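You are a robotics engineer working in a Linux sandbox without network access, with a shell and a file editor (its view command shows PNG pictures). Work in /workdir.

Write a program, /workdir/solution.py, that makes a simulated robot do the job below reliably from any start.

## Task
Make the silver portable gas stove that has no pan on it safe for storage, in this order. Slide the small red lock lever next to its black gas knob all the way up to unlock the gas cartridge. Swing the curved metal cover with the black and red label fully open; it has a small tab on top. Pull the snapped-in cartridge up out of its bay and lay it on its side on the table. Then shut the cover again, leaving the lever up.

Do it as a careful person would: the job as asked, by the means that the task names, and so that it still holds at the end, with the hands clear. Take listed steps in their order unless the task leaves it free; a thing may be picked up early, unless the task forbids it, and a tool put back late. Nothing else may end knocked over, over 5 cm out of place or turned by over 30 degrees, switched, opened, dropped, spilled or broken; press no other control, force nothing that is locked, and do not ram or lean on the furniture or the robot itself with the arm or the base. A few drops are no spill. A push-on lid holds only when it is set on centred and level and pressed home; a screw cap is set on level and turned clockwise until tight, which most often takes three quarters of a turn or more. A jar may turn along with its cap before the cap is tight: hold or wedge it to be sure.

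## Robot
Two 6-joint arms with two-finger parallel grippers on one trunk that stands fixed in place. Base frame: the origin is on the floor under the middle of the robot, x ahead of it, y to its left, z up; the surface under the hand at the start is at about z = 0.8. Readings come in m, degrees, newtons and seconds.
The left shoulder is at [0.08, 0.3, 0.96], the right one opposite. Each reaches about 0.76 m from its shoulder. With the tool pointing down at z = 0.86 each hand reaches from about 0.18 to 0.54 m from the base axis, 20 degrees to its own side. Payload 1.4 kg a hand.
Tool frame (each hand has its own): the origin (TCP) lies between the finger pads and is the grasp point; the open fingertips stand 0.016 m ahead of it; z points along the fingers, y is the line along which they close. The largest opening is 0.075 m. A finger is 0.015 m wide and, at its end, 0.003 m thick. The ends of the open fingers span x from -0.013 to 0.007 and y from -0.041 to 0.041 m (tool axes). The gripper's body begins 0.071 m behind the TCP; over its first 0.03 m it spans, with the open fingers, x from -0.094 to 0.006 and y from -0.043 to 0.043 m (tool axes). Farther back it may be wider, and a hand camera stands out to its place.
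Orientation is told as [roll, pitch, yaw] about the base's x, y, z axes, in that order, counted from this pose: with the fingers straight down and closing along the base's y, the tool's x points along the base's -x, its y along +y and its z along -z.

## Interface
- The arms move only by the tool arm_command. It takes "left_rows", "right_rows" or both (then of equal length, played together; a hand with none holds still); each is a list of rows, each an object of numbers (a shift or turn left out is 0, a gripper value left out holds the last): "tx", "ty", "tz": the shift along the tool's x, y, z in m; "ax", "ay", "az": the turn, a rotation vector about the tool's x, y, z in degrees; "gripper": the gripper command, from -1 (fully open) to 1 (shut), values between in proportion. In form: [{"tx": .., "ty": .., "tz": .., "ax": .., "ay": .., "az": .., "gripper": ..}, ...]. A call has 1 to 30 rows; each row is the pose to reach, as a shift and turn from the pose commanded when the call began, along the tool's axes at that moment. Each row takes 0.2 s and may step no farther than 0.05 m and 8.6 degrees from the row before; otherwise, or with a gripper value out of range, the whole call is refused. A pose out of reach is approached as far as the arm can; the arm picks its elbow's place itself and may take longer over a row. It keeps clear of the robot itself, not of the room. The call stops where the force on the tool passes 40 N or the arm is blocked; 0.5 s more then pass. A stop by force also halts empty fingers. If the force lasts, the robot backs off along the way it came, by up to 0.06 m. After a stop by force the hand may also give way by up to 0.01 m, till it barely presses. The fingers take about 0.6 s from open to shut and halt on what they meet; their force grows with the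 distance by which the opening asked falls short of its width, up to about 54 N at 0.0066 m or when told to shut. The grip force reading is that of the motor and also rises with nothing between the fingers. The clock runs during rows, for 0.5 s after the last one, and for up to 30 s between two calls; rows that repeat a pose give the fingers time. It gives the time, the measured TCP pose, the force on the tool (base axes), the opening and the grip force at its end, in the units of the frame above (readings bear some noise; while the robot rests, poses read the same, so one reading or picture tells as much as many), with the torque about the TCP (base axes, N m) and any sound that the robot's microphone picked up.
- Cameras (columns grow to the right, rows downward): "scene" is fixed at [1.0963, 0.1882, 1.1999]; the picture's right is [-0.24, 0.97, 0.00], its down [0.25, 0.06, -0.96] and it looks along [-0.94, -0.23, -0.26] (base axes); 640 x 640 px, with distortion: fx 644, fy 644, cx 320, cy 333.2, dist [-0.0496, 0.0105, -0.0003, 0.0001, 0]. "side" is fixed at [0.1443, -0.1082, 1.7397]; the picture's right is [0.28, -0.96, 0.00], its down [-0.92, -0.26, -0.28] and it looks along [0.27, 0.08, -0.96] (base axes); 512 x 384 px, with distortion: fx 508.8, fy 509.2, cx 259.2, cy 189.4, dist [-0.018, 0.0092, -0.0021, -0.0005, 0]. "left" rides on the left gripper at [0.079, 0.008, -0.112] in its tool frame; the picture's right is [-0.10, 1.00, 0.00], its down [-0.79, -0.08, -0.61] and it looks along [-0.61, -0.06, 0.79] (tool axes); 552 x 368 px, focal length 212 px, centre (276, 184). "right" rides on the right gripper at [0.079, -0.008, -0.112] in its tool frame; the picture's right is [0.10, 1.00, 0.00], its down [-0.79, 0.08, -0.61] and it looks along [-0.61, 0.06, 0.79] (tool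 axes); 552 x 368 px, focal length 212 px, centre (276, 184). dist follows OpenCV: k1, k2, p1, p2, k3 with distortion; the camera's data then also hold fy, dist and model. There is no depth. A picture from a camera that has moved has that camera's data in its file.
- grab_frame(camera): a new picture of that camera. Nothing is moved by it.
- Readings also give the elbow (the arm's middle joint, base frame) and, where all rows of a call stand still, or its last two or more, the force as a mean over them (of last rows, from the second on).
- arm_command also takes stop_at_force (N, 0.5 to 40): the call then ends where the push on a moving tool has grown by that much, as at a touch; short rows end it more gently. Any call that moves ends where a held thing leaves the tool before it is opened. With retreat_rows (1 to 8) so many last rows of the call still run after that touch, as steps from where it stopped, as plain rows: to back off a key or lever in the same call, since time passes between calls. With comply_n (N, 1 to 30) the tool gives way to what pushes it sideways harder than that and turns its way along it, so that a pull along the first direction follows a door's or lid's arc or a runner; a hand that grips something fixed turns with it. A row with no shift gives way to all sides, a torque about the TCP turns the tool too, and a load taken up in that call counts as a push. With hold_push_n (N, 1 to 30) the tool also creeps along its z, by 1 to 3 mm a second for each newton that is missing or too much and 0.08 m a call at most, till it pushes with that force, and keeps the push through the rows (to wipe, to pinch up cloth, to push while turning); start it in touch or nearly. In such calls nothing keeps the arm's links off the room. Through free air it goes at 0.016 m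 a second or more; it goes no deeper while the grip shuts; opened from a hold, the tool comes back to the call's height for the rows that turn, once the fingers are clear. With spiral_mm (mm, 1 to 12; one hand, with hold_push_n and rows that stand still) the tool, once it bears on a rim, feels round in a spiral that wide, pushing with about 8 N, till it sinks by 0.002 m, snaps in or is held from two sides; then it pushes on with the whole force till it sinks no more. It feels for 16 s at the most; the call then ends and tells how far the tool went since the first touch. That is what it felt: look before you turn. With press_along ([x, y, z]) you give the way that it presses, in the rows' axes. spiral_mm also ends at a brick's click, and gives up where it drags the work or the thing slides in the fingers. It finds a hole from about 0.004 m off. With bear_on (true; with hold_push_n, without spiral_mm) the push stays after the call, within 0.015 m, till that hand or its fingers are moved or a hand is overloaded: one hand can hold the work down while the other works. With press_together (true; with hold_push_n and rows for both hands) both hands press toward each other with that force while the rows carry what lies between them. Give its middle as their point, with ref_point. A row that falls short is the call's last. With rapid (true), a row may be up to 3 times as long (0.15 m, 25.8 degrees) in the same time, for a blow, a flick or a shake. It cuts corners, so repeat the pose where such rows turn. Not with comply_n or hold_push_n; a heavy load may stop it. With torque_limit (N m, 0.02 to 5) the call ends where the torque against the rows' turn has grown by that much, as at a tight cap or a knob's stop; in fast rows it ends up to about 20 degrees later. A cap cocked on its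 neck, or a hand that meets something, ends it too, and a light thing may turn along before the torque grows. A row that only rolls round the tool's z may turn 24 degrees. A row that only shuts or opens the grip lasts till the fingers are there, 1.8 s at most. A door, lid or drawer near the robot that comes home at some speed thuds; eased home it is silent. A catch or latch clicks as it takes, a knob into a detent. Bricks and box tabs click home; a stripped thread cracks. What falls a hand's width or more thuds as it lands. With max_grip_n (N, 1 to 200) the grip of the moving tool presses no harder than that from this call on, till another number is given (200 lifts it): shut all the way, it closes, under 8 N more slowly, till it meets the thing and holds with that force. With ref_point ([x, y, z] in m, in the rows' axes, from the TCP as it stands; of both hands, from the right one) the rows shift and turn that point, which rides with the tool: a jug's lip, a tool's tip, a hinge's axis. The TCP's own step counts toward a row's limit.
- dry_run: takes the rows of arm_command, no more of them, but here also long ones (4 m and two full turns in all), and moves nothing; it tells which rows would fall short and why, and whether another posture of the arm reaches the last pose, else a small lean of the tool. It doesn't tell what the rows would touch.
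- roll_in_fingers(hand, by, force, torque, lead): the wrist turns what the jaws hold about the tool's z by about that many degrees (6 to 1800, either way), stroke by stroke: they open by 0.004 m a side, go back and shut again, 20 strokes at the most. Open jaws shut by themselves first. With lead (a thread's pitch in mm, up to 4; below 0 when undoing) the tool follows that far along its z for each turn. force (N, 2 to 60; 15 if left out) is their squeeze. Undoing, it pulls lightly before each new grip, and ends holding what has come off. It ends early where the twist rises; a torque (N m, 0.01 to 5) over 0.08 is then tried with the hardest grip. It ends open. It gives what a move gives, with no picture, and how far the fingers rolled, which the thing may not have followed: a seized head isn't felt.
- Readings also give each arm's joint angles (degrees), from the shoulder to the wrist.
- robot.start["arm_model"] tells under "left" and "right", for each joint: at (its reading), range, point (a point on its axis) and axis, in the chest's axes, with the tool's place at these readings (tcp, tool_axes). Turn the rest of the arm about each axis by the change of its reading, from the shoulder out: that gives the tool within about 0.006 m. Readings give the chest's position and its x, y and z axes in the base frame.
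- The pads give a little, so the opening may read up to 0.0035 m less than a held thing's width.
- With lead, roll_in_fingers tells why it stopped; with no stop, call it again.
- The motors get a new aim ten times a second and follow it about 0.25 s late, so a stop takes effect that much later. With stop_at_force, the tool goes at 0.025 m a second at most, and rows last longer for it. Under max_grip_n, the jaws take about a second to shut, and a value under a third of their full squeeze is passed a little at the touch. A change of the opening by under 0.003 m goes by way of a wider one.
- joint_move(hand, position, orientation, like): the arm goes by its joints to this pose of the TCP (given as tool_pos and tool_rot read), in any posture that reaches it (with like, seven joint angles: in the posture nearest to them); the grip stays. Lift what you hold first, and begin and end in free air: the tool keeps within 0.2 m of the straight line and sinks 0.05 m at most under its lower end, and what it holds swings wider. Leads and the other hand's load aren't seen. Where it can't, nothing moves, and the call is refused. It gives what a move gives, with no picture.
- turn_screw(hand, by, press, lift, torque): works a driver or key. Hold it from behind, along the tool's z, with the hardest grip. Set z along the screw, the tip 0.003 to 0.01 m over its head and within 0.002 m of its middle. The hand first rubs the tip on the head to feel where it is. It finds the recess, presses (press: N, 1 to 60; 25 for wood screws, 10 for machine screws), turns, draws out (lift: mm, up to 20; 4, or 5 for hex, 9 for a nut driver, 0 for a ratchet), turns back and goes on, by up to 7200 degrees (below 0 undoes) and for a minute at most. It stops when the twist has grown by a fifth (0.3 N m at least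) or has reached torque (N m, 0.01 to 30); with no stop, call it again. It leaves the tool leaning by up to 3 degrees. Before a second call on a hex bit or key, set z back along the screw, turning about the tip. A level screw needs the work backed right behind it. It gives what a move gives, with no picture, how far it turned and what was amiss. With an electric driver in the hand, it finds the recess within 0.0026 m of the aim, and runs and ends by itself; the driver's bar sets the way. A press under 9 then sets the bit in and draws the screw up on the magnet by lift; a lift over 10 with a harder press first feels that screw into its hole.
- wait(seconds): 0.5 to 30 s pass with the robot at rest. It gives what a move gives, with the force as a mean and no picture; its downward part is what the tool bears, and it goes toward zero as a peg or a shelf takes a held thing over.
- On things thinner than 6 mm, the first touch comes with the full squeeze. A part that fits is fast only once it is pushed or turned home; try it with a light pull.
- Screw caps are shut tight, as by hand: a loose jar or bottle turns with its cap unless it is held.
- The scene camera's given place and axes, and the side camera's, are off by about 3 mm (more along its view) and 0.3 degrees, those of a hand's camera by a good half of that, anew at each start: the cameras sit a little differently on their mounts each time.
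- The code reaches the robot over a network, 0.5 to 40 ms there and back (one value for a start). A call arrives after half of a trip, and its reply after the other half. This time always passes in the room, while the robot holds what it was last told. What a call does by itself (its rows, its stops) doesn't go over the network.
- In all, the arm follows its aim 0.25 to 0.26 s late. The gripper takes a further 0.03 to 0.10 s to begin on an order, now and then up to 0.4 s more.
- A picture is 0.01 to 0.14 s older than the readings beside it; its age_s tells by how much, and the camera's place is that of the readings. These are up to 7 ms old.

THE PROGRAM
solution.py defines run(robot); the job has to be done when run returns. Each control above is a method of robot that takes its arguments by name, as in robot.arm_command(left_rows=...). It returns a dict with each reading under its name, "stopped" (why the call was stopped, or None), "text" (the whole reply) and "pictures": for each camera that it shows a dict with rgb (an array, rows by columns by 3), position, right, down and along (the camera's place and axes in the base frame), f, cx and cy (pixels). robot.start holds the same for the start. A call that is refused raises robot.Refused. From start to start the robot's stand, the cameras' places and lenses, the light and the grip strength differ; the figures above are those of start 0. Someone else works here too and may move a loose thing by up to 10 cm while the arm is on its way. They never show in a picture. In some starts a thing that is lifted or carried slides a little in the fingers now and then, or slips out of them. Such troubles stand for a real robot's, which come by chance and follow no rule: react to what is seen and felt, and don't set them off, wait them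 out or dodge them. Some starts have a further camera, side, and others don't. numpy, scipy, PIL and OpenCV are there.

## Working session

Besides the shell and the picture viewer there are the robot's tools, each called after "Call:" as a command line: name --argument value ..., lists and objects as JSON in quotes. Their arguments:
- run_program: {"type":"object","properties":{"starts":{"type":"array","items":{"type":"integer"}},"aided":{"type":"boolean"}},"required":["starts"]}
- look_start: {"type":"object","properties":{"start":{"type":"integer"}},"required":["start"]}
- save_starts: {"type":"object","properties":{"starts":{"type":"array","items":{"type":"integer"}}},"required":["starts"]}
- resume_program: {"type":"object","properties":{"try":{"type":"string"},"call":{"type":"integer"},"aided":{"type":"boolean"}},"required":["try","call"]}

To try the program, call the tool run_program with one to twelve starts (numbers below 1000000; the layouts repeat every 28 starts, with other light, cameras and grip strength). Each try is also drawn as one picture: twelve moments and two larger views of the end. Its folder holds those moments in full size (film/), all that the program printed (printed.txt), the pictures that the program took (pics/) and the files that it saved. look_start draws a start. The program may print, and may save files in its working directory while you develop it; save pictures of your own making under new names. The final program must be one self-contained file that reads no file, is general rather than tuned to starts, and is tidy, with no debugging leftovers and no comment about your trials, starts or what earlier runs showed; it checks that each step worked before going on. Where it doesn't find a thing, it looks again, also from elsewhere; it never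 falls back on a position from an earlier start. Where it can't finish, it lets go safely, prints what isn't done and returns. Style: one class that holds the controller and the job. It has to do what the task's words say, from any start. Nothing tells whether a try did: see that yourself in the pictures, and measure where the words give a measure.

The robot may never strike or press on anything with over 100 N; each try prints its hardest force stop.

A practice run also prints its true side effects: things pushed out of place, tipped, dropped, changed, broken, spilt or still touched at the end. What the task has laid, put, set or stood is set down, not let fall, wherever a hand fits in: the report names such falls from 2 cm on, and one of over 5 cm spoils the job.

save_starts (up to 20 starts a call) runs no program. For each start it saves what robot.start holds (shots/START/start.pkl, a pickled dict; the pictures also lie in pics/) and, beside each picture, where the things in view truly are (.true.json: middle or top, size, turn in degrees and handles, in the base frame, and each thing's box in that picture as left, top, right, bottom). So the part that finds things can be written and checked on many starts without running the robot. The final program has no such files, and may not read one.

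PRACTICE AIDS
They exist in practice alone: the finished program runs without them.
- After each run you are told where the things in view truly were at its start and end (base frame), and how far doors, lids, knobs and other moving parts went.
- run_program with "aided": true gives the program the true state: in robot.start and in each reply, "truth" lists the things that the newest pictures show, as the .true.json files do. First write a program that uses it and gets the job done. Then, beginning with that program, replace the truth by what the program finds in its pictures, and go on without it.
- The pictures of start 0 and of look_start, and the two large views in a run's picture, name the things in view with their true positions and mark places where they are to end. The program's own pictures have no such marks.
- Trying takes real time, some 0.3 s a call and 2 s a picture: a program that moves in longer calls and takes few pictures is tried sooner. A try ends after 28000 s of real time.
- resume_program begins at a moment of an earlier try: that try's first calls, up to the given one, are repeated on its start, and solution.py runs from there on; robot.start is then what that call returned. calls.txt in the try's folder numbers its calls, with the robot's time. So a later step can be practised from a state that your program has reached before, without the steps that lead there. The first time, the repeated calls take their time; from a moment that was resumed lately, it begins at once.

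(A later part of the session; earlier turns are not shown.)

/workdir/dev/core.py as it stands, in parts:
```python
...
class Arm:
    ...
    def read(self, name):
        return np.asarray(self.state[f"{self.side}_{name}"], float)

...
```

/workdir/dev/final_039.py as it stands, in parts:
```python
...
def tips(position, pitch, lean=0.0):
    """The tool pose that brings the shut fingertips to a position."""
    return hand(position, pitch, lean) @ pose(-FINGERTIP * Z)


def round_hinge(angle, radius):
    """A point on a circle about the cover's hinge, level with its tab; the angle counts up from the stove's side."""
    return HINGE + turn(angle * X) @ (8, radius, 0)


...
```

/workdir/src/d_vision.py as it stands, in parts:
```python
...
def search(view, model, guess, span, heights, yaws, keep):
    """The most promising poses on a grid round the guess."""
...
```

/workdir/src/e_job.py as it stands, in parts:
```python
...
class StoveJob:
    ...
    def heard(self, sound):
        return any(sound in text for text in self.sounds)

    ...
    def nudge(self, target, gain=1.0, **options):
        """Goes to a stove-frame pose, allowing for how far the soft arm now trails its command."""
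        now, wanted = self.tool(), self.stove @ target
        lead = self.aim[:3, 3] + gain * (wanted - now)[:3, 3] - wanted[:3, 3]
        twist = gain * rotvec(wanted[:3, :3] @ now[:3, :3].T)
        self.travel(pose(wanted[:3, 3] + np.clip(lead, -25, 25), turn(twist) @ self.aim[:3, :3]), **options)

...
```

```bash
cd /workdir; cat src/e_job.py
```

```text
# ---------------------------------------------------------------- the robot and its job

STOVE_LOOKOUTS = (hand((400, -90, 1025), 17), hand((330, -60, 1030), 28, yaw=15), hand((400, -230, 1030), 20),
                  hand((440, -20, 990), 35), hand((300, -150, 1040), 12))
CARTRIDGE_LOOKOUTS = ((-90, -110, 210), (-110, -300, 210), (-150, -470, 210), (-190, -200, 220), (-150, -20, 210))
TRIES = 5


class StoveJob:
    """The right arm's controller and the job.

    A step is broken off by LookupError (a thing has moved) or InterruptedError (the robot stopped a move).
    """

    def __init__(self, robot):
        self.robot = robot
        self.state = robot.start
        self.aim = self.tool()
        self.sounds = []
        self.stove = None
        self.rise = 0.0
        self.cover = SHUT
        self.cartridge = None
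        self.laid = False

    # ------------------------------------------------------------ moving

    def tool(self):
        R = Rotation.from_euler("xyz", self.state["right_tool_rot"], degrees=True).as_matrix()
        return pose(1000 * np.array(self.state["right_tool_pos"]), R @ FINGERS_DOWN)

    def here(self):
        """The tool's pose in the stove frame."""
        return inv(self.stove) @ self.tool()

    def opening(self):
        return 1000 * self.state["right_grip_width"]

    def holds_cartridge(self):
        return -11 < self.opening() - 2 * CARTRIDGE_RADIUS < 5

    def heard(self, sound):
        return any(sound in text for text in self.sounds)

    def play(self, aims, opening=None, **options):
        """Sends base-frame poses as rows, which count from `aim`, the pose last commanded."""
        for first in range(0, len(aims), 30):
            rows = []
            for T in aims[first:first + 30]:
                step = inv(self.aim) @ T
                values = np.r_[step[:3, 3] / 1000, rotvec(step[:3, :3])].tolist()
                rows.append(dict(zip(("tx", "ty", "tz", "ax", "ay", "az"), values)))
                if opening is not None:
                    rows[-1]["gripper"] = 1 - 2 * opening / WIDE
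            self.state = self.robot.arm_command(right_rows=rows, **options)
            self.sounds += [text for text in self.state["text"].splitlines() if text.startswith("heard")]
            cut_short = self.state["stopped"] or "out of reach" in self.state["text"]
            self.aim = self.tool() if cut_short else T
            if self.state["stopped"]:
                raise InterruptedError(self.state["stopped"])

    def travel(self, *targets, step=25.0, **options):
        """Goes through base-frame poses on straight lines, by `step` mm a row."""
        aims, last = [], self.aim
        for T in targets:
            shift, twist = (T - last)[:3, 3], rotvec(T[:3, :3] @ last[:3, :3].T)
            count = int(max(norm(shift) / step, norm(twist) / min(7, 0.6 * step))) + 1
            aims += [pose(last[:3, 3] + shift * part, turn(twist * part) @ last[:3, :3])
                     for part in np.arange(1, count + 1) / count]
            last = T
        self.play(aims, **options)

    def move(self, *targets, **options):
        """Goes through stove-frame poses."""
        self.travel(*(self.stove @ T for T in targets), **options)

    def shift(self, vector, **options):
        """Shifts the command along the stove's axes."""
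        self.travel(pose(self.stove[:3, :3] @ vector) @ self.aim, **options)

    def nudge(self, target, gain=1.0, **options):
        """Goes to a stove-frame pose, allowing for how far the soft arm now trails its command."""
        now, wanted = self.tool(), self.stove @ target
        lead = self.aim[:3, 3] + gain * (wanted - now)[:3, 3] - wanted[:3, 3]
        twist = gain * rotvec(wanted[:3, :3] @ now[:3, :3].T)
        self.travel(pose(wanted[:3, 3] + np.clip(lead, -25, 25), turn(twist) @ self.aim[:3, :3]), **options)

    def settle(self, target, tolerance=1.5, tries=3):
        for _ in range(tries):
            if norm((self.here() - target)[:3, 3]) > tolerance:
                self.nudge(target, 0.8)

    def grip(self, opening, force=200):
        self.play([self.aim], opening=opening, max_grip_n=force)

    def set_down(self):
        """Lowers the load until the arm stays behind its command, then takes the push off again."""
        free, pressed = (self.tool() - self.aim)[2, 3], 0
        for _ in range(24):
            if pressed > 19 or not self.holds_cartridge():
                break
            self.shift(-8 * Z, step=5)
            pressed = (self.tool() - self.aim)[2, 3] - free
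        self.shift(max(pressed - 4, 0) * Z)

    def let_go(self):
        """Loosens the grip, draws the hand back along its fingers and lifts it clear."""
        self.grip(min(self.opening() + 12, WIDE))
        back = self.aim @ pose(-35 * Z)
        lift = np.clip(TABLE_Z + 190 - back[2, 3], 0, 60)
        self.travel(back, pose(lift * Z) @ back, step=12)

    def reaches(self, target):
        """Whether the arm gets to a stove-frame pose with a bent elbow and no joint at its stop."""
        arm = self.robot.start["arm_model"]["right"]
        joints = [k for k, axis in enumerate(arm["axis"]) if any(axis)]
        at, limits, axes = (np.array(arm[name])[joints] for name in ("at", "range", "axis"))
        chest = np.array(self.robot.start["chest position"])
        points = 1000 * (chest + arm["point"])[joints]
        home = pose(1000 * (chest + arm["tcp"]), np.transpose(arm["tool_axes"]))
        low, high = limits[:, 0] + (4, 4, 53, 4, 4, 4), limits[:, 1] - 4

        def miss(angles):
            T = inv(self.stove @ target)
            for point, axis, angle in zip(points, axes, angles - at):
                T = T @ about(point, angle * axis)
            T = T @ home
            return np.r_[T[:3, 3], 3 * rotvec(T[:3, :3])]

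        return least_squares(miss, np.clip(at, low, high), bounds=(low, high), x_scale=100, max_nfev=25).cost < 1

    def least_pitch(self, pose_at, lowest, highest):
        """The pitch nearest to fingers-down at which the arm reaches pose_at(pitch)."""
        return next((pitch for pitch in range(lowest, highest, 2) if self.reaches(pose_at(pitch))), highest)

    def hand_at(self, place, lowest, highest, lean=0):
        return hand(place, self.least_pitch(lambda pitch: hand(place, pitch, lean), lowest, highest), lean)

    # ------------------------------------------------------------ looking

    def view(self):
        return make_view(self.robot.grab_frame(camera="right")["pictures"]["right"], self.tool(), self.opening())

    def refit_stove(self):
        """Fits the stove anew from where the hand is, and gives the view."""
        view = self.view()
        outline = join(BODY, COVER[self.cover], lever_edges(self.rise, apply(inv(self.stove), view.eye)))
        stove, count, share = track(view, outline, self.stove)
        if count < 40 or share < 0.5:
            raise LookupError("the stove is not where it was")
        self.stove = stove
        return view

    def refit_cartridge(self):
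        """Fits the cartridge anew from where the hand is; the stove frame shifts along with it."""
        view, guess = self.view(), self.stove @ self.cartridge
        place, count, share = track(view, cartridge_edges(guess, view.eye), guess)
        if count < 30 or share < 0.7:
            raise LookupError("the cartridge is not where it was")
        self.stove = pose((place - guess)[:3, 3]) @ self.stove
        self.cartridge = unrolled(inv(self.stove) @ place)

    def find_stove(self):
        """Brings the hand over the stove's front, wherever it now stands, and gives the view from there."""
        front, lookouts = (-150, -135, 215), list(STOVE_LOOKOUTS)
        for _ in range(2 * len(STOVE_LOOKOUTS)):
            if self.stove is not None:
                self.move(self.hand_at(front, 15, 45), opening=WIDE)
            elif lookouts:
                self.travel(lookouts.pop(0), opening=WIDE)
            else:
                break
            view = self.view()
            stove, count, share = fit_stove(view)
            self.stove = stove if count > 100 and share > 0.65 else None
            if self.stove is not None and norm(self.here()[:3, 3] - front) < 70:
                return view
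        raise RuntimeError("the stove was not found")

    def survey(self):
        """Reads off the state of the cover and the lever, and where the cartridge is once it should be in sight."""
        view = self.find_stove()
        self.cover, best = None, 0.6
        for angle in (SHUT, OPEN):
            stove = refine(view, join(BODY, COVER[angle]), self.stove, view.tcp, (5, 1.5))
            share = min(support(view, moved(part, stove))[1] for part in (BODY, COVER[angle]))
            if share > best:
                self.cover, best, self.stove = angle, share, stove
        self.rise = lever_rise(view, self.stove)
        self.cartridge = find_cartridge(view, self.stove)
        for place in CARTRIDGE_LOOKOUTS:
            if self.cartridge is None and (self.cover == OPEN or self.laid):
                self.move(self.hand_at(place, 10, 50))
                self.cartridge = find_cartridge(self.view(), self.stove)
        self.laid = self.laid and self.on_table() and self.cartridge[2, 3] < CARTRIDGE_RADIUS + 10
        if self.in_cover():
            self.cover = OPEN

    def on_table(self):
        return self.cartridge is not None and beside_stove(self.cartridge)

    def in_cover(self):
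        """Whether the cartridge lies over the hinge or in the open cover, where it hides the slots."""
        return self.cartridge is not None and self.cartridge[1, 3] < HINGE[1] + 22 and not self.on_table()

    # ------------------------------------------------------------ the steps

    def raise_lever(self):
        """Pinches the lever from the front, one finger over and one under it, and lifts until it clicks."""
        def pinch(back=0, above=0):
            return hand(LEVER + (self.rise + above) * Z, 70, spin=90, yaw=5) @ pose(-back * Z)

        gate, gap = hand((-175, -70, 130), 45, spin=60), 24
        self.move(gate, pinch(48, 18), opening=gap)
        self.refit_stove()
        self.nudge(pinch(28), step=15)
        self.rise = lever_rise(self.refit_stove(), self.stove)
        self.settle(pinch(26, -1))
        self.nudge(pinch(), step=6)
        self.refit_stove()
        stopped_short = self.here()[0, 3] < LEVER[0] - 10
        if not stopped_short:
            self.settle(pinch(), 2, 2)
            self.grip(0, force=10)
        if 4 < self.opening() < 16:
            self.sounds, top = [], self.here()[2, 3] + LEVER_TRAVEL - self.rise
            for _ in range(14):
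                if self.heard("click") or self.here()[2, 3] > top + 6:
                    break
                self.shift(5 * Z)
            self.shift(3 * Z)
            self.shift(-10 * Z)
        self.grip(gap)
        self.shift((-35, 0, 8), step=10)
        self.move(gate)

    def open_cover(self):
        """Lifts the cover by its tab with one fingertip, then pushes it over from inside."""
        def left_tip(point, lean, pitch):
            return hand(point, pitch, lean) @ pose((0, -WIDE / 2, -FINGERTIP))

        pitch = self.least_pitch(lambda pitch: left_tip((5, -46, 100), -15, pitch), 30, 62)
        self.move(left_tip((-90, -46, 160), -15, pitch), opening=WIDE)
        self.refit_stove()
        if self.cover == SHUT:
            self.nudge(left_tip((0, -44, 112), -15, pitch))
            self.refit_stove()
            beside = left_tip((8, -46, 77), -15, pitch)
            self.nudge(beside, step=10)
            self.settle(beside, 2, 2)
            for angle in range(0, 49, 8):
                self.nudge(left_tip(round_hinge(29 + angle, 100.5), -15 + 0.35 * angle, pitch), step=8)
        self.move(left_tip((8, -70, 140), 0, pitch), step=15)
        self.move(tips((8, -65, 140), pitch), opening=1)
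        arc = (43, 112), (58, 88), (75, 85), (90, 85), (105, 85), (122, 85)
        self.move(*(tips(round_hinge(angle, radius), pitch) for angle, radius in arc), step=10)
        self.move(tips((-10, -175, 160), pitch))

    def move_cartridge(self):
        """Pulls the cartridge out, carries it over the open cover and sets it down; also picks it up after a slip."""
        if self.cartridge is None:
            raise RuntimeError("the cartridge was not found")
        on_table, y = self.on_table(), self.cartridge[1, 3]
        lean = np.interp(y, (-330, -270), (0, 25)) if on_table else np.interp(y, (-170, -120, -104), (-25, 8, 24))
        pitch = self.take_cartridge(lean)
        x, y, z = self.here()[:3, 3]
        if self.holds_cartridge() and self.pull_up():
            if not on_table:
                way = (y, z + 45, lean, 10), (y, z + 68, lean, 10), (min(y, -130), 172, lean, 15), (-270, 172, 10, 25)
                for y, z, lean, step in way:
                    self.nudge(self.hand_at((x + 2, y, z), pitch, pitch + 12, lean), step=step)
                self.move(hand(LAYING_PLACE + 102 * Z, pitch))
            self.move(hand(LAYING_PLACE + 42 * Z, pitch))
            self.set_down()
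            self.laid = self.holds_cartridge()
        self.let_go()

    def take_cartridge(self, lean):
        """Grips the cartridge about its centre of mass, leaning clear of what is beside it; gives the hand's pitch.

        If it has rolled against the bay's wall, a fingertip first rolls it back to the middle.
        """
        def grasp(pitch, height=0, back=0):
            along = 17 - 2 * np.clip(pitch - 24, 0, 15) - back
            return self.cartridge @ hand(along * X + height * radial(-lean), pitch, lean) @ pose((0, -1, -2))

        _, y, z = self.cartridge[:3, 3]
        pitch = self.least_pitch(lambda pitch: pose((12, 0, 50)) @ grasp(pitch), 20, 56)
        self.move(grasp(pitch, 90, 50), opening=WIDE)
        self.refit_cartridge()
        self.nudge(grasp(pitch, 42), step=15)
        self.refit_cartridge()
        self.settle(grasp(pitch, 35), 2, 2)
        if y > BAY_Y + 4 and z < BAY_FLOOR + CARTRIDGE_RADIUS + 10 and not self.on_table():
            self.nudge(grasp(pitch, 19), step=8)
            self.cartridge[1, 3] = BAY_Y
            self.settle(pose(-4 * Y) @ grasp(pitch, 17), 2, 3)
            self.refit_cartridge()
        self.nudge(grasp(pitch, 15), step=8)
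        self.nudge(grasp(pitch), step=6)
        self.settle(grasp(pitch), 3, 1)
        self.grip(0)
        return pitch

    def pull_up(self):
        """Pulls by small steps until the cartridge comes, leading outward as the loaded arm bends inward."""
        self.sounds, slack, low = [], self.aim, self.here()[2, 3]
        for height in [25] + 7 * [12]:
            self.shift(height * np.array([0.22, 0.1, 1]), step=6.5)
            if self.heard("pop") or self.here()[2, 3] > low + 20:
                return True
        self.travel(slack, step=8)
        return False

    def shut_cover(self):
        """Pushes the cover over from outside and presses its tab home."""
        pitch = self.least_pitch(lambda pitch: tips((8, -70, 95), pitch, 12), 25, 60)
        self.move(tips((-100, -190, 170), 25, 10), opening=1)
        self.refit_stove()
        self.move(tips((8, -258, 140), pitch, 20))
        self.nudge(tips((8, -255, 87), pitch, 20), step=12)
        arc = (138, 92, 20), (115, 92, 20), (92, 92, 20), (72, 95, 17), (55, 97, 14), (43, 98, 12), (33, 98, 12)
        for angle, radius, lean in arc:
            self.nudge(tips(round_hinge(angle, radius), pitch, lean), step=8)
        self.move(tips((-25, -75, 140), pitch, 12), step=15)

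    # ------------------------------------------------------------ the job

    def steps_left(self):
        """What is still to be done, in its order."""
        needed = {self.raise_lever: self.rise < LEVER_TRAVEL - 5,
                  self.open_cover: self.cover != OPEN and not self.on_table(),
                  self.move_cartridge: not self.laid,
                  self.shut_cover: self.cover != SHUT or not self.on_table()}
        return [step for step in needed if needed[step]]

    def break_off(self):
        """Sets down what the hand holds and gets clear."""
        with suppress(InterruptedError):
            if self.holds_cartridge():
                self.set_down()
        with suppress(InterruptedError):
            self.let_go()

    def work(self):
        """Looks, does the first step that is left, and looks again, until none is left."""
        tries = Counter()
        while max(tries.values(), default=0) <= TRIES:
            try:
                self.survey()
                if not self.steps_left():
                    return
                step = self.steps_left()[0]
                tries[step] += 1
                if tries[step] <= TRIES:
                    step()
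            except (LookupError, InterruptedError) as trouble:
                print(f"Looking again: {trouble}")
                tries["troubles"] += 1
                self.break_off()

    def run(self):
        try:
            self.work()
        except (RuntimeError, self.robot.Refused) as trouble:
            print(f"Giving up: {trouble}")
            self.break_off()
        left = [step.__name__.replace("_", " the ") for step in self.steps_left()]
        print("Not done: " + ", ".join(left) if left else "Done: lever up, cartridge on the table, cover shut.")


def run(robot):
    StoveJob(robot).run()
```

View /workdir/runs/039_start700017/film.png

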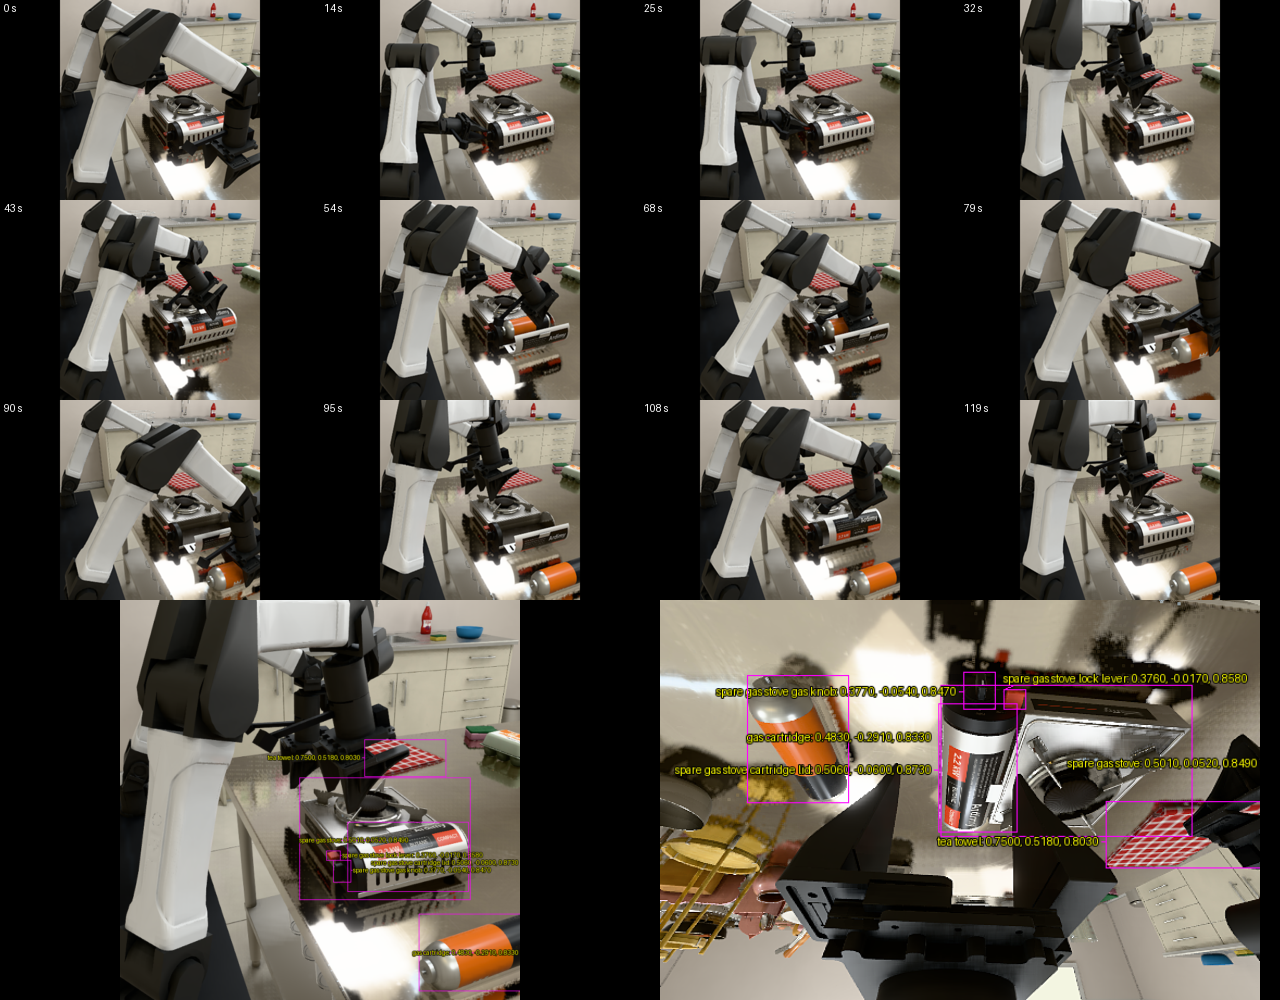

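```bash
cd /workdir; ls runs/039_start700017/pics runs/039_start700017/film; cat runs/039_start700020/calls.txt | cut -c1-100 | tr '\n' ';'; echo; cat build.sh; cat tr.sh; cat src/z_debug.py
```

```text
runs/039_start700017/film:
00_0s.png
01_14s.png
02_25s.png
03_32s.png
04_43s.png
05_54s.png
06_68s.png
07_79s.png
08_90s.png
09_95s.png
10_108s.png
11_119s.png

runs/039_start700017/pics:
000_left.json
000_left.png
000_right.json
000_right.png
000_scene.json
000_scene.png
000_side.json
000_side.png
002_right.json
002_right.png
005_right.json
005_right.png
007_right.json
007_right.png
013_right.json
013_right.png
033_right.json
033_right.png
035_right.json
035_right.png
038_right.json
038_right.png
056_right.json
056_right.png
059_right.json
059_right.png
061_right.json
061_right.png
095_right.json
095_right.png
097_right.json
097_right.png
113_right.json
113_right.png
1 2.8 s arm_command;2 2.8 s grab_frame;3 8.8 s arm_command;4 8.8 s grab_frame;5 10.0 s arm_command;6 10.1 s grab_frame;7 11.1 s arm_command;8 11.8 s arm_command;9 13.4 s arm_command;10 13.4 s grab_frame;11 14.4 s arm_command;12 16.1 s arm_command;13 16.9 s arm_command;14 17.6 s arm_command;15 18.9 s arm_command;16 19.6 s arm_command;17 20.3 s arm_command;18 21.0 s arm_command;19 21.8 s arm_command;20 22.5 s arm_command;21 23.2 s arm_command;22 23.9 s arm_command;23 24.7 s arm_command;24 25.9 s arm_command;25 27.2 s arm_command;26 29.0 s arm_command;27 31.5 s arm_command;28 31.5 s grab_frame;29 35.0 s arm_command;30 35.1 s grab_frame;31 37.0 s arm_command;32 37.0 s grab_frame;33 39.0 s arm_command;34 39.7 s arm_command;35 40.8 s arm_command;36 41.9 s arm_command;37 43.2 s arm_command;38 44.1 s arm_command;39 45.0 s arm_command;40 46.0 s arm_command;41 47.0 s arm_command;42 48.5 s arm_command;43 49.4 s arm_command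;44 54.0 s arm_command;45 55.1 s arm_command;46 56.8 s arm_command;47 56.9 s grab_frame;48 61.1 s arm_command;49 61.1 s grab_frame;50 63.0 s arm_command;51 63.0 s grab_frame;52 64.0 s arm_command;53 64.8 s arm_command;54 65.9 s arm_command;55 67.2 s arm_command;56 68.6 s arm_command;57 70.0 s arm_command;58 70.9 s arm_command;59 71.8 s arm_command;60 73.4 s arm_command;61 74.5 s arm_command;62 75.9 s arm_command;63 77.6 s arm_command;64 79.0 s arm_command;65 80.1 s arm_command;66 81.1 s arm_command;67 82.0 s arm_command;68 83.0 s arm_command;69 83.9 s arm_command;70 84.8 s arm_command;71 85.7 s arm_command;72 86.7 s arm_command;73 87.4 s arm_command;74 88.3 s arm_command;75 90.7 s arm_command;76 93.4 s arm_command;77 93.4 s grab_frame;78 97.2 s arm_command;79 97.2 s grab_frame;80 99.5 s arm_command;81 101.0 s arm_command;82 102.6 s arm_command;83 104.3 s arm_command;84 105.8 s arm_command;85 107.2 s arm_command;86 108.5 s arm_command;87 109.6 s arm_command;88 110.7 s arm_command;89 112.3 s arm_command;90 114.0 s arm_command;91 114.0 s grab_frame;
cd /workdir; cat src/a_*.py src/b_*.py src/c_*.py src/d_*.py src/e_*.py > solution.py; [ "$1" = final ] || cat src/z_debug.py >> solution.py; python3 -c "import solution"
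d=${1:-$(ls -d runs/* | tail -1)}; echo $d; sed "s/ q \[[^]]*\]//; s/ right / /" $d/trace.txt | cut -c1-190


import pickle,time
np.set_printoptions(precision=1,suppress=True,linewidth=200)
class Spy:
    def __init__(s,robot):
        s.r=robot;s.start=robot.start;s.Refused=robot.Refused;s.log=[];s.f=open('trace.txt','w');s.job=None;s.th={};s.n=0;s.note(robot.start);s.step=''
    def note(s,o):
        for t in o.get('truth') or []: s.th[t['name'].replace('spare gas stove ','')]=t
    def p(s,*a): print(*a,file=s.f,flush=True)
    def tr(s):
        t=s.th;return ' '.join(f"{n}={t[k].get('now',t[k]['centre'])}" for n,k in(('lev','lock lever'),('lid','cartridge lid'),('knob','gas knob'),('st','spare gas stove'),('can','gas cartridge')) if k in t)
    def __getattr__(s,name):
        def f(**kw):
            o=getattr(s.r,name)(**kw);s.note(o);j=s.job;s.n+=1
            if name=='grab_frame':
                c=dict(o['pictures'][kw['camera']]);c.update(cam=kw['camera'],read={k:v for k,v in j.state.items() if k not in('pictures','text')},truth=dict(s.th),stove=j.stove,tag=f'c{s.n}',side='right',step=s.step,
                    belief={k:getattr(j,k,None) for k in('rise','cover','laid','cartridge')});s.log.append(c)
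                s.p(f'#{s.n} pic',len(s.log)-1,kw['camera'],s.tr())
            elif 'time' in o:
                old=j.state;j.state=o;T=j.here() if j.stove is not None else j.tool();j.state=old;h='right'
                snd=[l for l in o['text'].split('\n') if (l.split(':')[0] not in s.start or l.startswith('stopped')) and 'joints allow' not in l and 'mean force' not in l]
                s.p(f"#{s.n} t={o['time']:.1f} n={len(kw.get(h+'_rows',[]))}",T[:3,3],'F',o[h+'_ft_force'],'w',o[h+'_grip_width'],'q',[round(x) for x in o[h+'_joint angles']],*snd)
            return o
        return f
    def save(s): pickle.dump(s.log,open('log.pkl','wb'))
def run(robot):
    global track
    s=Spy(robot);j=StoveJob(s);s.job=j
    if robot.start['time']>0:
        T=j.tool();j.state=s.joint_move(hand='right',position=list(robot.start['right_tool_pos']),orientation=list(robot.start['right_tool_rot']));j.aim=T
        exec(RESUME)
    tr0=track
    faults=FAULTS(np.random.default_rng(int(sum(robot.start['right_joint angles'])*1000+robot.start['right_tool_pos'][0]*1e7)))
    def track(view,model,guess):
        f=tr0(view,model,guess);s.p('  track',f[1],round(f[2],2),'d',apply(inv(f[0]),view.tcp)-apply(inv(guess),view.tcp),'at',apply(inv(f[0]),view.tcp),'rot',rotvec(f[0][:3,:3]));return f
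    def wrap(name):
        g=getattr(j,name)
        def f(*a,**k):
            if name!='survey': s.p('==',name)
            s.step=name
            if name in faults:
                d=faults.pop(name);s.p('  FAULT',d);j.stove=j.stove@pose(d[:3],turn(d[3]*Z))
            try: return g(*a,**k)
            except Exception as e: s.p('!!',name,repr(e));raise
            finally:
                if name=='survey': c=getattr(j,'cartridge',None);s.p('  survey rise',j.rise,'cover',j.cover,'laid',j.laid,None if c is None else (c[:3,3],c[:3,0].round(2).tolist()))
        f.__name__=name;setattr(j,name,f)
    for n in('survey','raise_lever','open_cover','move_cartridge','shut_cover','set_down','break_off','pull_up'): wrap(n)
    try: j.run()
    finally: s.save()
RESUME=''
FAULTS=lambda r:{}
```

```bash
cd /workdir; sh build.sh; cat src/c_model.py
```

```text
def body_edges():
    """The front panel with its dark plate, the burner's rim, and the black housing with its two white marks."""
    rim, housing = fan(37.4, 0, 360)[:, ::-1], fan(47, -88, 60)
    return join(rectangle((-112.3, -42.2, 31.4), 149.2 * Y, 25.5 * Z, -X, -1),
                line((-112.3, -45, 16.4), (-112.3, 135, 16.4), Z, -X),
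                line((-112.3, -50, 66.1), (-112.3, 140, 66.1), Z, -X),
                line((-112.3, -54.9, 38), (-112.3, -54.9, 64), Y, -X),
                edge((0.7, 44.5, 82.8) + 38.1 * rim, rim, Z),
                edge((-112.8, -101.3, 39) + 48.4 * housing, housing, -X),
                line((-112.8, -147, 19), (-112.8, -147, 42), -Y, -X),
                rectangle((-138.1, -107.6, 53.6), 2.6 * Y, 10.7 * Z, -X, 1),
                rectangle((-112.8, -107, 66.7), 1.7 * Y, 4.3 * Z, -X, 1))


def slot_edges(y, low, high, normal):
    """The row of air slots in the shut cover's side."""
    return join(*(line((x + 3.5 * side, y, low), (x + 3.5 * side, y, high), side * X, normal)
                  for x in -72.1 + 18.7 * np.arange(10) for side in (-1, 1)))


def shut_cover_edges():
    """The cover from outside: its front end, its black and red label, its tab and its slots."""
    curve = np.array([0, -101.5, 39.1]), 50.4
    front, back, left, middle, right = -70.1, 97.6, 39.9, -11.7, -43.7
    parts = [hoop(*curve, -96.1, -62, 55, 1), stripe(*curve, -19, 46.6, right, -1),
             hoop(*curve, front, middle, left, -1), hoop(*curve, back, middle, left, 1),
             stripe(*curve, front, -20, left, 1), stripe(*curve, 45, back, left, 1),
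             rectangle((-15.8, -76.2, 85.1), 40.5 * X, 18.7 * Y, Z, 1), slot_edges(-145.4, 35, 49, -Y)]
    for first, last in ((front, -19), (46.6, back)):
        parts += [hoop(*curve, first, right, middle, 1, RED), hoop(*curve, last, right, middle, -1, RED),
                  stripe(*curve, first, last, middle, -1, RED), stripe(*curve, first, last, right, 1, RED)]
    return join(*parts)


def open_cover_edges():
    """The slots from inside, and the edge of the bay that the cover has bared."""
    return join(moved(slot_edges(-150.7, 40, 52, Y), about(HINGE, OPEN * X)),
                line((-95, -54.8, 66.1), (100, -54.8, 66.1), Y, Z))


def lever_edges(rise, eye):
    """The silhouette of the red lever, a flat box, as seen from `eye`."""
    middle, half = np.array([-123.3, -69.45, 32.85 + rise]), np.array([8.8, 9.25, 2.65])
    parts = []
    for axis, count in enumerate((6, 6, 2)):
        u, v, w = np.roll(np.eye(3), -axis, 0)
        for a, b in product((-v, v), (-w, w)):
            centre = middle + half * (a + b)
            if ((eye - centre) @ a > 0) != ((eye - centre) @ b > 0):
                points = centre + np.linspace(-0.6, 0.6, count)[:, None] * half * u
                parts.append(edge(points, -a - b, eye - centre, RED))
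    return join(*parts)


def cartridge_edges(place, eye):
    """In the cartridge's own frame: the outline of its orange band as seen from `eye` when it lies at `place`."""
    _, y, z = apply(inv(place), eye)
    middle, half = np.degrees(np.arctan2(y, z)), np.degrees(np.arccos(CARTRIDGE_RADIUS / max(np.hypot(y, z), 40)))
    parts = []
    for side in (-1, 1):
        flank = CARTRIDGE_RADIUS * radial(middle + side * half)
        parts += [hoop(np.zeros(3), CARTRIDGE_RADIUS, 43.8 * side, middle - half, middle + half, -side, RED),
                  line(flank - 42 * X, flank + 42 * X, -flank, radial(middle), RED)]
    return join(*parts)


BODY = body_edges()
COVER = {SHUT: shut_cover_edges(), OPEN: open_cover_edges(), None: BODY[:0]}
```

Call:
run_program --starts '[700017]' --aided true

```text
start 700017: the program ran to its end; ended at 116 s after 93 calls; force stops 0; side effects: none; picture: runs/040_start700017/film.png
truly, at the start (base frame, m): spare gas stove lock lever middle [0.376, -0.017, 0.832], slid to 0.026 (shut 0.0, open 0.026); spare gas stove cartridge lid middle [0.506, -0.06, 0.873], turned to -0.0 degrees (shut 0.0, open 105.0); spare gas stove middle [0.5, 0.052, 0.849], turned -90.0 degrees; spare gas stove gas knob middle [0.377, -0.054, 0.847], turned to -0.0 degrees (shut 0.0, open -150.0); gas cartridge middle [0.51, -0.049, 0.852], turned -90.0 degrees; steel bowl middle [0.64, -0.595, 0.83], turned 90.0 degrees; tea towel middle [0.75, 0.518, 0.803], its own corners [[0.934, 0.435, 0.801], [0.932, 0.439, 0.803], [0.926, 0.437, 0.804], [0.921, 0.436, 0.806]], 27% lying open
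truly, at the end (base frame, m): spare gas stove lock lever middle [0.377, -0.017, 0.858], slid to 0.0 (shut 0.0, open 0.026); spare gas stove cartridge lid middle [0.507, -0.06, 0.873], turned to -0.0 degrees (shut 0.0, open 105.0); spare gas stove middle [0.501, 0.052, 0.849], turned -90.0 degrees; spare gas stove gas knob middle [0.377, -0.054, 0.847], turned to -0.0 degrees (shut 0.0, open -150.0); gas cartridge middle [0.481, -0.281, 0.833], turned -89.0 degrees; tea towel middle [0.75, 0.518, 0.803], its own corners [[0.934, 0.435, 0.801], [0.932, 0.439, 0.803], [0.926, 0.437, 0.804], [0.921, 0.436, 0.806]], 27% lying open
truly, parts that move: spare gas stove lock lever slides from 0 (shut) to 26 (open) mm: 26 at the start, -0 to 26 on the way, 0 at the end; spare gas stove cartridge lid turns from 0 (shut) to 105 (open) degrees: -0 at the start, -0 to 105 on the way, -0 at the end; spare gas stove gas knob turns from 0 (shut) to -150 (open) degrees: -0 at the start, -0 to -0 on the way, -0 at the end
Done: lever up, cartridge on the table, cover shut.
```

```bash
cd /workdir; sh tr.sh runs/040_start700017 | tail -32; cat src/a_geometry.py
```

```text
#70 t=84.3 n=2 [  -7.3 -329.5   31. ] F [-4.6, 1.2, -1.1] w 0.0657
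#71 t=85.3 n=2 [  -7.5 -329.2   29. ] F [2.5, 0.4, 3.1] w 0.0657
#72 t=86.2 n=2 [  -5.5 -329.3   25.4] F [0.5, 0.8, 3.2] w 0.0657
#73 t=87.1 n=2 [  -5.5 -329.3   25.1] F [2.9, 2.0, 8.3] w 0.0657
#74 t=88.0 n=2 [  -5.4 -329.3   24.9] F [2.1, 1.4, 10.9] w 0.0657
#75 t=88.8 n=1 [  -5.2 -329.2   25.5] F [-3.0, 0.3, 1.3] w 0.0657
#76 t=89.5 n=1 [  -1.9 -328.6   25.6] F [-6.0, -0.5, 0.2] w 0.0752
#77 t=91.8 n=9 [ -15.2 -332.9  108.4] F [0.1, -0.4, -2.1] w 0.0752
#78 t=94.6 n=11 [-151.2 -134.9  215.6] F [-4.6, -4.8, -4.1] w 0.0752
#79 pic 10 lev=0.0 lid=105.0 knob=-0.0 st=[0.501, 0.052, 0.849] can=[0.481, -0.281, 0.833]
  track 213 0.91 d [-0.5  0.9  0.5] at [-151.9 -107.9  220. ] rot [-2.2  3.3 -3. ]
  track 213 0.91 d [-3.3  1.1  2.3] at [-151.8 -108.2  219.8] rot [-2.3  3.3 -3. ]
  survey rise 25.5 cover 105.0 laid True (array([ -32.2, -331.7,   33. ]), [1.0, 0.02, 0.0])
== shut_cover
#80 t=98.5 n=4 [-107.2 -192.1  183.3] F [4.5, 2.9, 2.6] w 0.0001
#81 pic 11 lev=0.0 lid=105.0 knob=-0.0 st=[0.501, 0.052, 0.849] can=[0.481, -0.281, 0.833]
  track 296 0.82 d [-3.3 -5.1  6.3] at [-110.5 -197.2  189.6] rot [-1.7  3.7 -3.6]
#82 t=100.8 n=6 [  -1.9 -263.   155.6] F [-0.5, 0.7, -0.4] w 0.0001
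#83 t=102.3 n=5 [   4.  -259.5  105. ] F [-1.8, 0.9, 2.1] w 0.0001
#84 t=103.8 n=5 [  -1.1 -225.1   99.1] F [-4.4, -1.9, -0.3] w 0.0001
#85 t=105.6 n=6 [   1.9 -198.3  123.8] F [-4.9, -1.0, -0.1] w 0.0001
#86 t=107.3 n=6 [   3.5 -155.1  140.1] F [-6.8, -3.7, 0.3] w 0.0001
#87 t=108.6 n=4 [   3.  -118.8  139.7] F [-3.2, -2.2, 3.1] w 0.0001
#88 t=109.9 n=4 [   2.5 -101.4  114.5] F [-9.0, -4.9, 0.1] w 0.0001 heard: thud
#89 t=111.1 n=3 [  2.7 -95.2 116. ] F [-9.7, -7.4, 2.5] w 0.0001
#90 t=112.5 n=4 [  6.7 -63.2 111.5] F [0.1, -2.1, 7.2] w 0.0001
#91 t=114.2 n=6 [-31.7 -80.  146.5] F [0.9, -0.6, -1.5] w 0.0001
#92 t=116.0 n=6 [-146.3 -135.3  213. ] F [4.9, 2.7, 2.3] w 0.0746
#93 pic 12 lev=0.0 lid=-0.0 knob=-0.0 st=[0.501, 0.052, 0.849] can=[0.481, -0.281, 0.833]
  track 219 0.91 d [ 0.6 -0.7 -0.3] at [-144.7 -129.8  212.1] rot [-2.3  3.2 -3. ]
  track 218 0.91 d [-1.8  0.7  1.8] at [-144.5 -130.   211.9] rot [-2.4  3.1 -3. ]
  survey rise 26.0 cover 0.0 laid True (array([ -31.5, -332.2,   33. ]), [1.0, 0.02, 0.0])
"""Make the gas stove without a pan safe for storage, with the right arm and its hand camera.

Lengths are in millimetres and angles in degrees. The stove frame has its origin on the table under
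the middle of the stove, x from its front to its back, y to the left and z up. The arm's readings
stray from the truth with its posture, so the stove's outline is fitted anew in the hand camera
close to every action. After each step the robot looks the stove over and picks the next step from
what it sees.
"""
from collections import Counter
from contextlib import suppress
from itertools import product
from types import SimpleNamespace

import cv2
import numpy as np
from numpy.linalg import inv, norm
from scipy.ndimage import map_coordinates, maximum_filter
from scipy.optimize import least_squares
from scipy.spatial.transform import Rotation

X, Y, Z = np.eye(3)
TABLE_Z = 800.0
WORK_AREA_MIDDLE, WORK_AREA_HALF = (550.0, 30.0, TABLE_Z), 222.0
FINGERS_DOWN = np.diag([-1.0, 1.0, -1.0])
WIDE = 75.0
FINGERTIP = 16.0

LEVER = np.array([-135.0, -69.0, 35.0])
LEVER_TRAVEL = 26.0
HINGE = np.array([0.0, -150.0, 28.0])
SHUT, OPEN = 0.0, 105.0
BAY_Y, BAY_FLOOR = -101.0, 20.0
CARTRIDGE_RADIUS = 33.0
LAYING_PLACE = np.array([0.0, -330.0, CARTRIDGE_RADIUS])


# ---------------------------------------------------------------- poses

def pose(position=(0, 0, 0), rotation=np.eye(3)):
    T = np.eye(4)
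    T[:3, :3], T[:3, 3] = rotation, position
    return T


def turn(vector):
    return Rotation.from_rotvec(np.array(vector, float), degrees=True).as_matrix()


def rotvec(rotation):
    return Rotation.from_matrix(rotation).as_rotvec(degrees=True)


def about(point, vector, shift=(0, 0, 0)):
    """A turn about a point, followed by a shift."""
    R = turn(vector)
    return pose(point - R @ point + shift, R)


def apply(T, points):
    return np.asarray(points) @ T[:3, :3].T + T[:3, 3]


def unrolled(T):
    """The pose rolled about its own x axis until its y axis is level."""
    y = np.cross(Z, T[:3, 0]) / norm(T[:2, 0])
    return pose(T[:3, 3], np.column_stack([T[:3, 0], y, np.cross(T[:3, 0], y)]))


def hand(position, pitch, lean=0.0, spin=0.0, yaw=0.0):
    """A tool pose: fingers down, spun about themselves, pitched forward, then yawed and leant to the right."""
    return pose(position, turn(lean * X) @ turn(yaw * Z) @ turn(-pitch * Y) @ turn(spin * Z) @ FINGERS_DOWN)


def tips(position, pitch, lean=0.0):
    """The tool pose that brings the shut fingertips to a position."""
    return hand(position, pitch, lean) @ pose(-FINGERTIP * Z)


def round_hinge(angle, radius):
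    """A point on a circle about the cover's hinge, level with its tab; the angle counts up from the stove's side."""
    return HINGE + turn(angle * X) @ (8, radius, 0)
```

```bash
cd /workdir; for d in $(ls -d runs/03[1-8]_* | tail -40); do [ -f $d/trace.txt ] || continue; echo "$d $(sed "s/ q \[[^]]*\]//" $d/trace.txt | awk '/== shut_cover/{f=1} f' | grep '^#' | grep -v pic | tail -5 | head -3 | cut -d' ' -f3- | cut -c1-95 | tr '\n' '|')"; done | cut -c1-330 | tail -30
```

```text
runs/031_start281 n=4 [ -1.8 -95.2 121.7] F [-2.9, -2.4, 0.1] w 0.0|n=3 [ -1.7 -80.5 106.4] F [-9.0, -4.5, -2.2] w 0.0 heard: thud|n=3 [ -1.2 -72.4 100.8] F [-7.1, -4.5, 0.5] w 0.0|
runs/031_start285 n=4 [ -2.8 -96.6 121.4] F [-1.4, -1.8, -0.4] w 0.0|n=3 [ -1.8 -80.7 105.7] F [-8.0, -5.1, -0.8] w 0.0 heard: thud|n=2 [ -1.  -70.6  96.3] F [2.4, 1.6, 2.4] w 0.0|
runs/031_start289 n=4 [ -3.1 -94.9 118. ] F [-8.9, -4.9, -1.4] w 0.0|n=3 [ -1.8 -81.1 107. ] F [-8.9, -4.3, -2.0] w 0.0 heard: thud|n=3 [ -1.8 -70.5  99.9] F [-0.2, -1.3, 1.6] w 0.0|
runs/037_start565 n=4 [ -5.3 -93.9 118.1] F [-8.5, -5.2, -0.7] w 0.0002 heard: thud|n=3 [ -2.2 -81.6 106.7] F [-3.0, -2.2, -0.1] w 0.0002|n=3 [  0.1 -70.6 100.6] F [-6.9, -4.2, 1.8] w 0.0002|
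runs/038_start20 
runs/038_start23 
runs/038_start28 
runs/038_start29 
runs/038_start565 
runs/038_start573 
```

```bash
cd /workdir; cat > dev/thud.py <<'E'
import glob,re,collections
import numpy as np
C=collections.Counter();rows=[]
for f in sorted(glob.glob('runs/*/trace.txt')):
    t=open(f).read()
    for blk in t.split('== shut_cover')[1:]:
        L=[l for l in blk.split('\n== ')[0].split('\n') if l.startswith('#') and ' pic ' not in l][:11]
        if len(L)<11: continue
        k=[i for i,l in enumerate(L) if 'thud' in l]
        C[tuple(k)]+=1
        m=re.search(r'n=\d+ \[([^\]]*)\] F \[([^\]]*)\]',L[9])
        rows.append((f.split('/')[1],k,[float(x) for x in m[1].split()],[float(x) for x in m[2].split(',')]))
print(C)
for r in rows[-45:]: print(*r)
E
python3 dev/thud.py
```

```text
Counter({(8,): 38, (7,): 22, (9,): 1})
021_start18 [8] [0.4, -70.8, 96.9] [-6.3, -4.2, -1.3]
022_start17 [7] [7.8, -66.4, 110.6] [-5.9, -3.6, 1.6]
024_start18 [8] [1.2, -71.2, 97.2] [1.5, 0.6, 0.8]
025_start19 [8] [0.5, -70.9, 95.5] [-4.7, -3.3, 0.0]
025_start20 [8] [1.9, -72.5, 102.2] [3.6, 1.6, 2.1]
025_start21 [7] [1.2, -74.8, 108.6] [-7.4, -5.8, 2.1]
025_start22 [8] [2.6, -72.4, 104.6] [-3.8, -3.1, 2.2]
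025_start29 [8] [-0.3, -69.9, 100.7] [-7.3, -4.9, 0.2]
025_start32 [8] [2.0, -74.0, 101.4] [-6.0, -2.2, 1.5]
025_start33 [8] [-1.6, -69.9, 97.0] [-3.9, -2.3, 1.2]
025_start37 [7] [-1.7, -70.8, 101.3] [-11.0, -6.3, 1.1]
026_start21 [7] [0.8, -74.8, 107.9] [-3.6, -3.5, 5.9]
026_start22 [8] [2.0, -72.2, 105.8] [-0.3, -1.4, 2.7]
026_start37 [7] [-0.3, -71.0, 101.8] [-3.9, -3.6, 2.5]
026_start40 [7] [-3.2, -73.9, 98.5] [-6.3, -4.2, 1.4]
026_start61 [8] [-3.3, -71.6, 93.5] [-8.6, -5.7, -0.5]
026_start65 [8] [-0.4, -72.6, 101.9] [-0.9, -1.4, 2.0]
027_start17 [7] [5.7, -67.4, 110.9] [-1.7, -2.8, 5.8]
027_start18 [8] [-2.4, -70.9, 97.1] [-3.3, -1.8, 0.1]
027_start23 [8] [-0.2, -73.4, 97.5] [-7.0, -4.4, -0.5]
027_start24 [8] [-0.6, -71.2, 96.2] [-2.7, -1.9, 1.4]
027_start25 [7] [3.1, -72.1, 109.2] [1.3, -1.3, 6.3]
027_start26 [9] [-2.3, -71.1, 94.1] [-6.8, -4.2, -1.8]
027_start27 [7] [-1.3, -75.9, 102.3] [-4.2, -4.8, 3.6]
027_start28 [8] [3.9, -70.7, 102.7] [-1.0, -1.1, 1.7]
027_start30 [8] [0.4, -73.1, 100.7] [-3.6, -2.7, 0.6]
027_start31 [8] [1.9, -70.4, 101.6] [7.5, 3.6, 4.0]
027_start34 [8] [1.7, -73.9, 102.1] [-2.8, -3.5, 1.5]
027_start35 [7] [3.2, -71.6, 107.0] [1.4, -1.0, 3.6]
028_start36 [8] [2.9, -70.0, 101.4] [5.9, 1.7, 4.4]
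028_start38 [8] [2.1, -72.9, 99.4] [-3.5, -2.8, 0.8]
028_start39 [8] [1.1, -72.6, 103.9] [-3.1, -2.6, 2.8]
028_start41 [8] [3.3, -73.5, 105.4] [1.1, 0.2, 2.8]
028_start42 [8] [0.4, -70.9, 101.2] [-2.5, -1.8, 2.0]
028_start43 [7] [2.1, -72.8, 104.0] [-2.1, -2.7, 2.0]
029_start39 [8] [1.7, -72.1, 103.1] [-1.2, -1.4, 2.5]
029_start41 [8] [4.4, -72.6, 104.3] [-5.1, -3.9, 1.2]
029_start44 [8] [-1.7, -71.5, 95.4] [-8.1, -4.1, -2.1]
029_start45 [7] [6.9, -78.4, 115.9] [-4.9, -5.4, 2.6]
029_start57 [8] [-2.7, -68.5, 99.6] [-6.8, -4.2, 0.4]
031_start281 [8] [-1.2, -72.4, 100.8] [-7.1, -4.5, 0.5]
031_start285 [8] [-1.0, -70.6, 96.3] [2.4, 1.6, 2.4]
031_start289 [8] [-1.8, -70.5, 99.9] [-0.2, -1.3, 1.6]
037_start565 [7] [0.1, -70.6, 100.6] [-6.9, -4.2, 1.8]
040_start700017 [7] [6.7, -63.2, 111.5] [0.1, -2.1, 7.2]
```

```bash
cd /workdir; python3 - <<'E'
p='src/e_job.py';s=open(p).read()
s=s.replace('''        """Pushes the cover over from outside and presses its tab home."""''','''        """Pushes the cover over from outside until it is heard to come home, or else all the way down."""''')
old='''        for angle, radius, lean in arc:
            self.nudge(tips(round_hinge(angle, radius), pitch, lean), step=8)
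'''
new='''        self.sounds = []
        for angle, radius, lean in arc:
            if self.heard("thud"):
                break
            self.nudge(tips(round_hinge(angle, radius), pitch, lean), step=8)
'''
assert old in s
open(p,'w').write(s.replace(old,new))
E
sh build.sh; diff <(cat src/a_*.py src/b_*.py src/c_*.py src/d_*.py src/e_*.py) dev/final_039.py
```

```text
729c729
<         """Pushes the cover over from outside until it is heard to come home, or else all the way down."""
---
>         """Pushes the cover over from outside and presses its tab home."""
736d735
<         self.sounds = []
738,739d736
<             if self.heard("thud"):
<                 break
```

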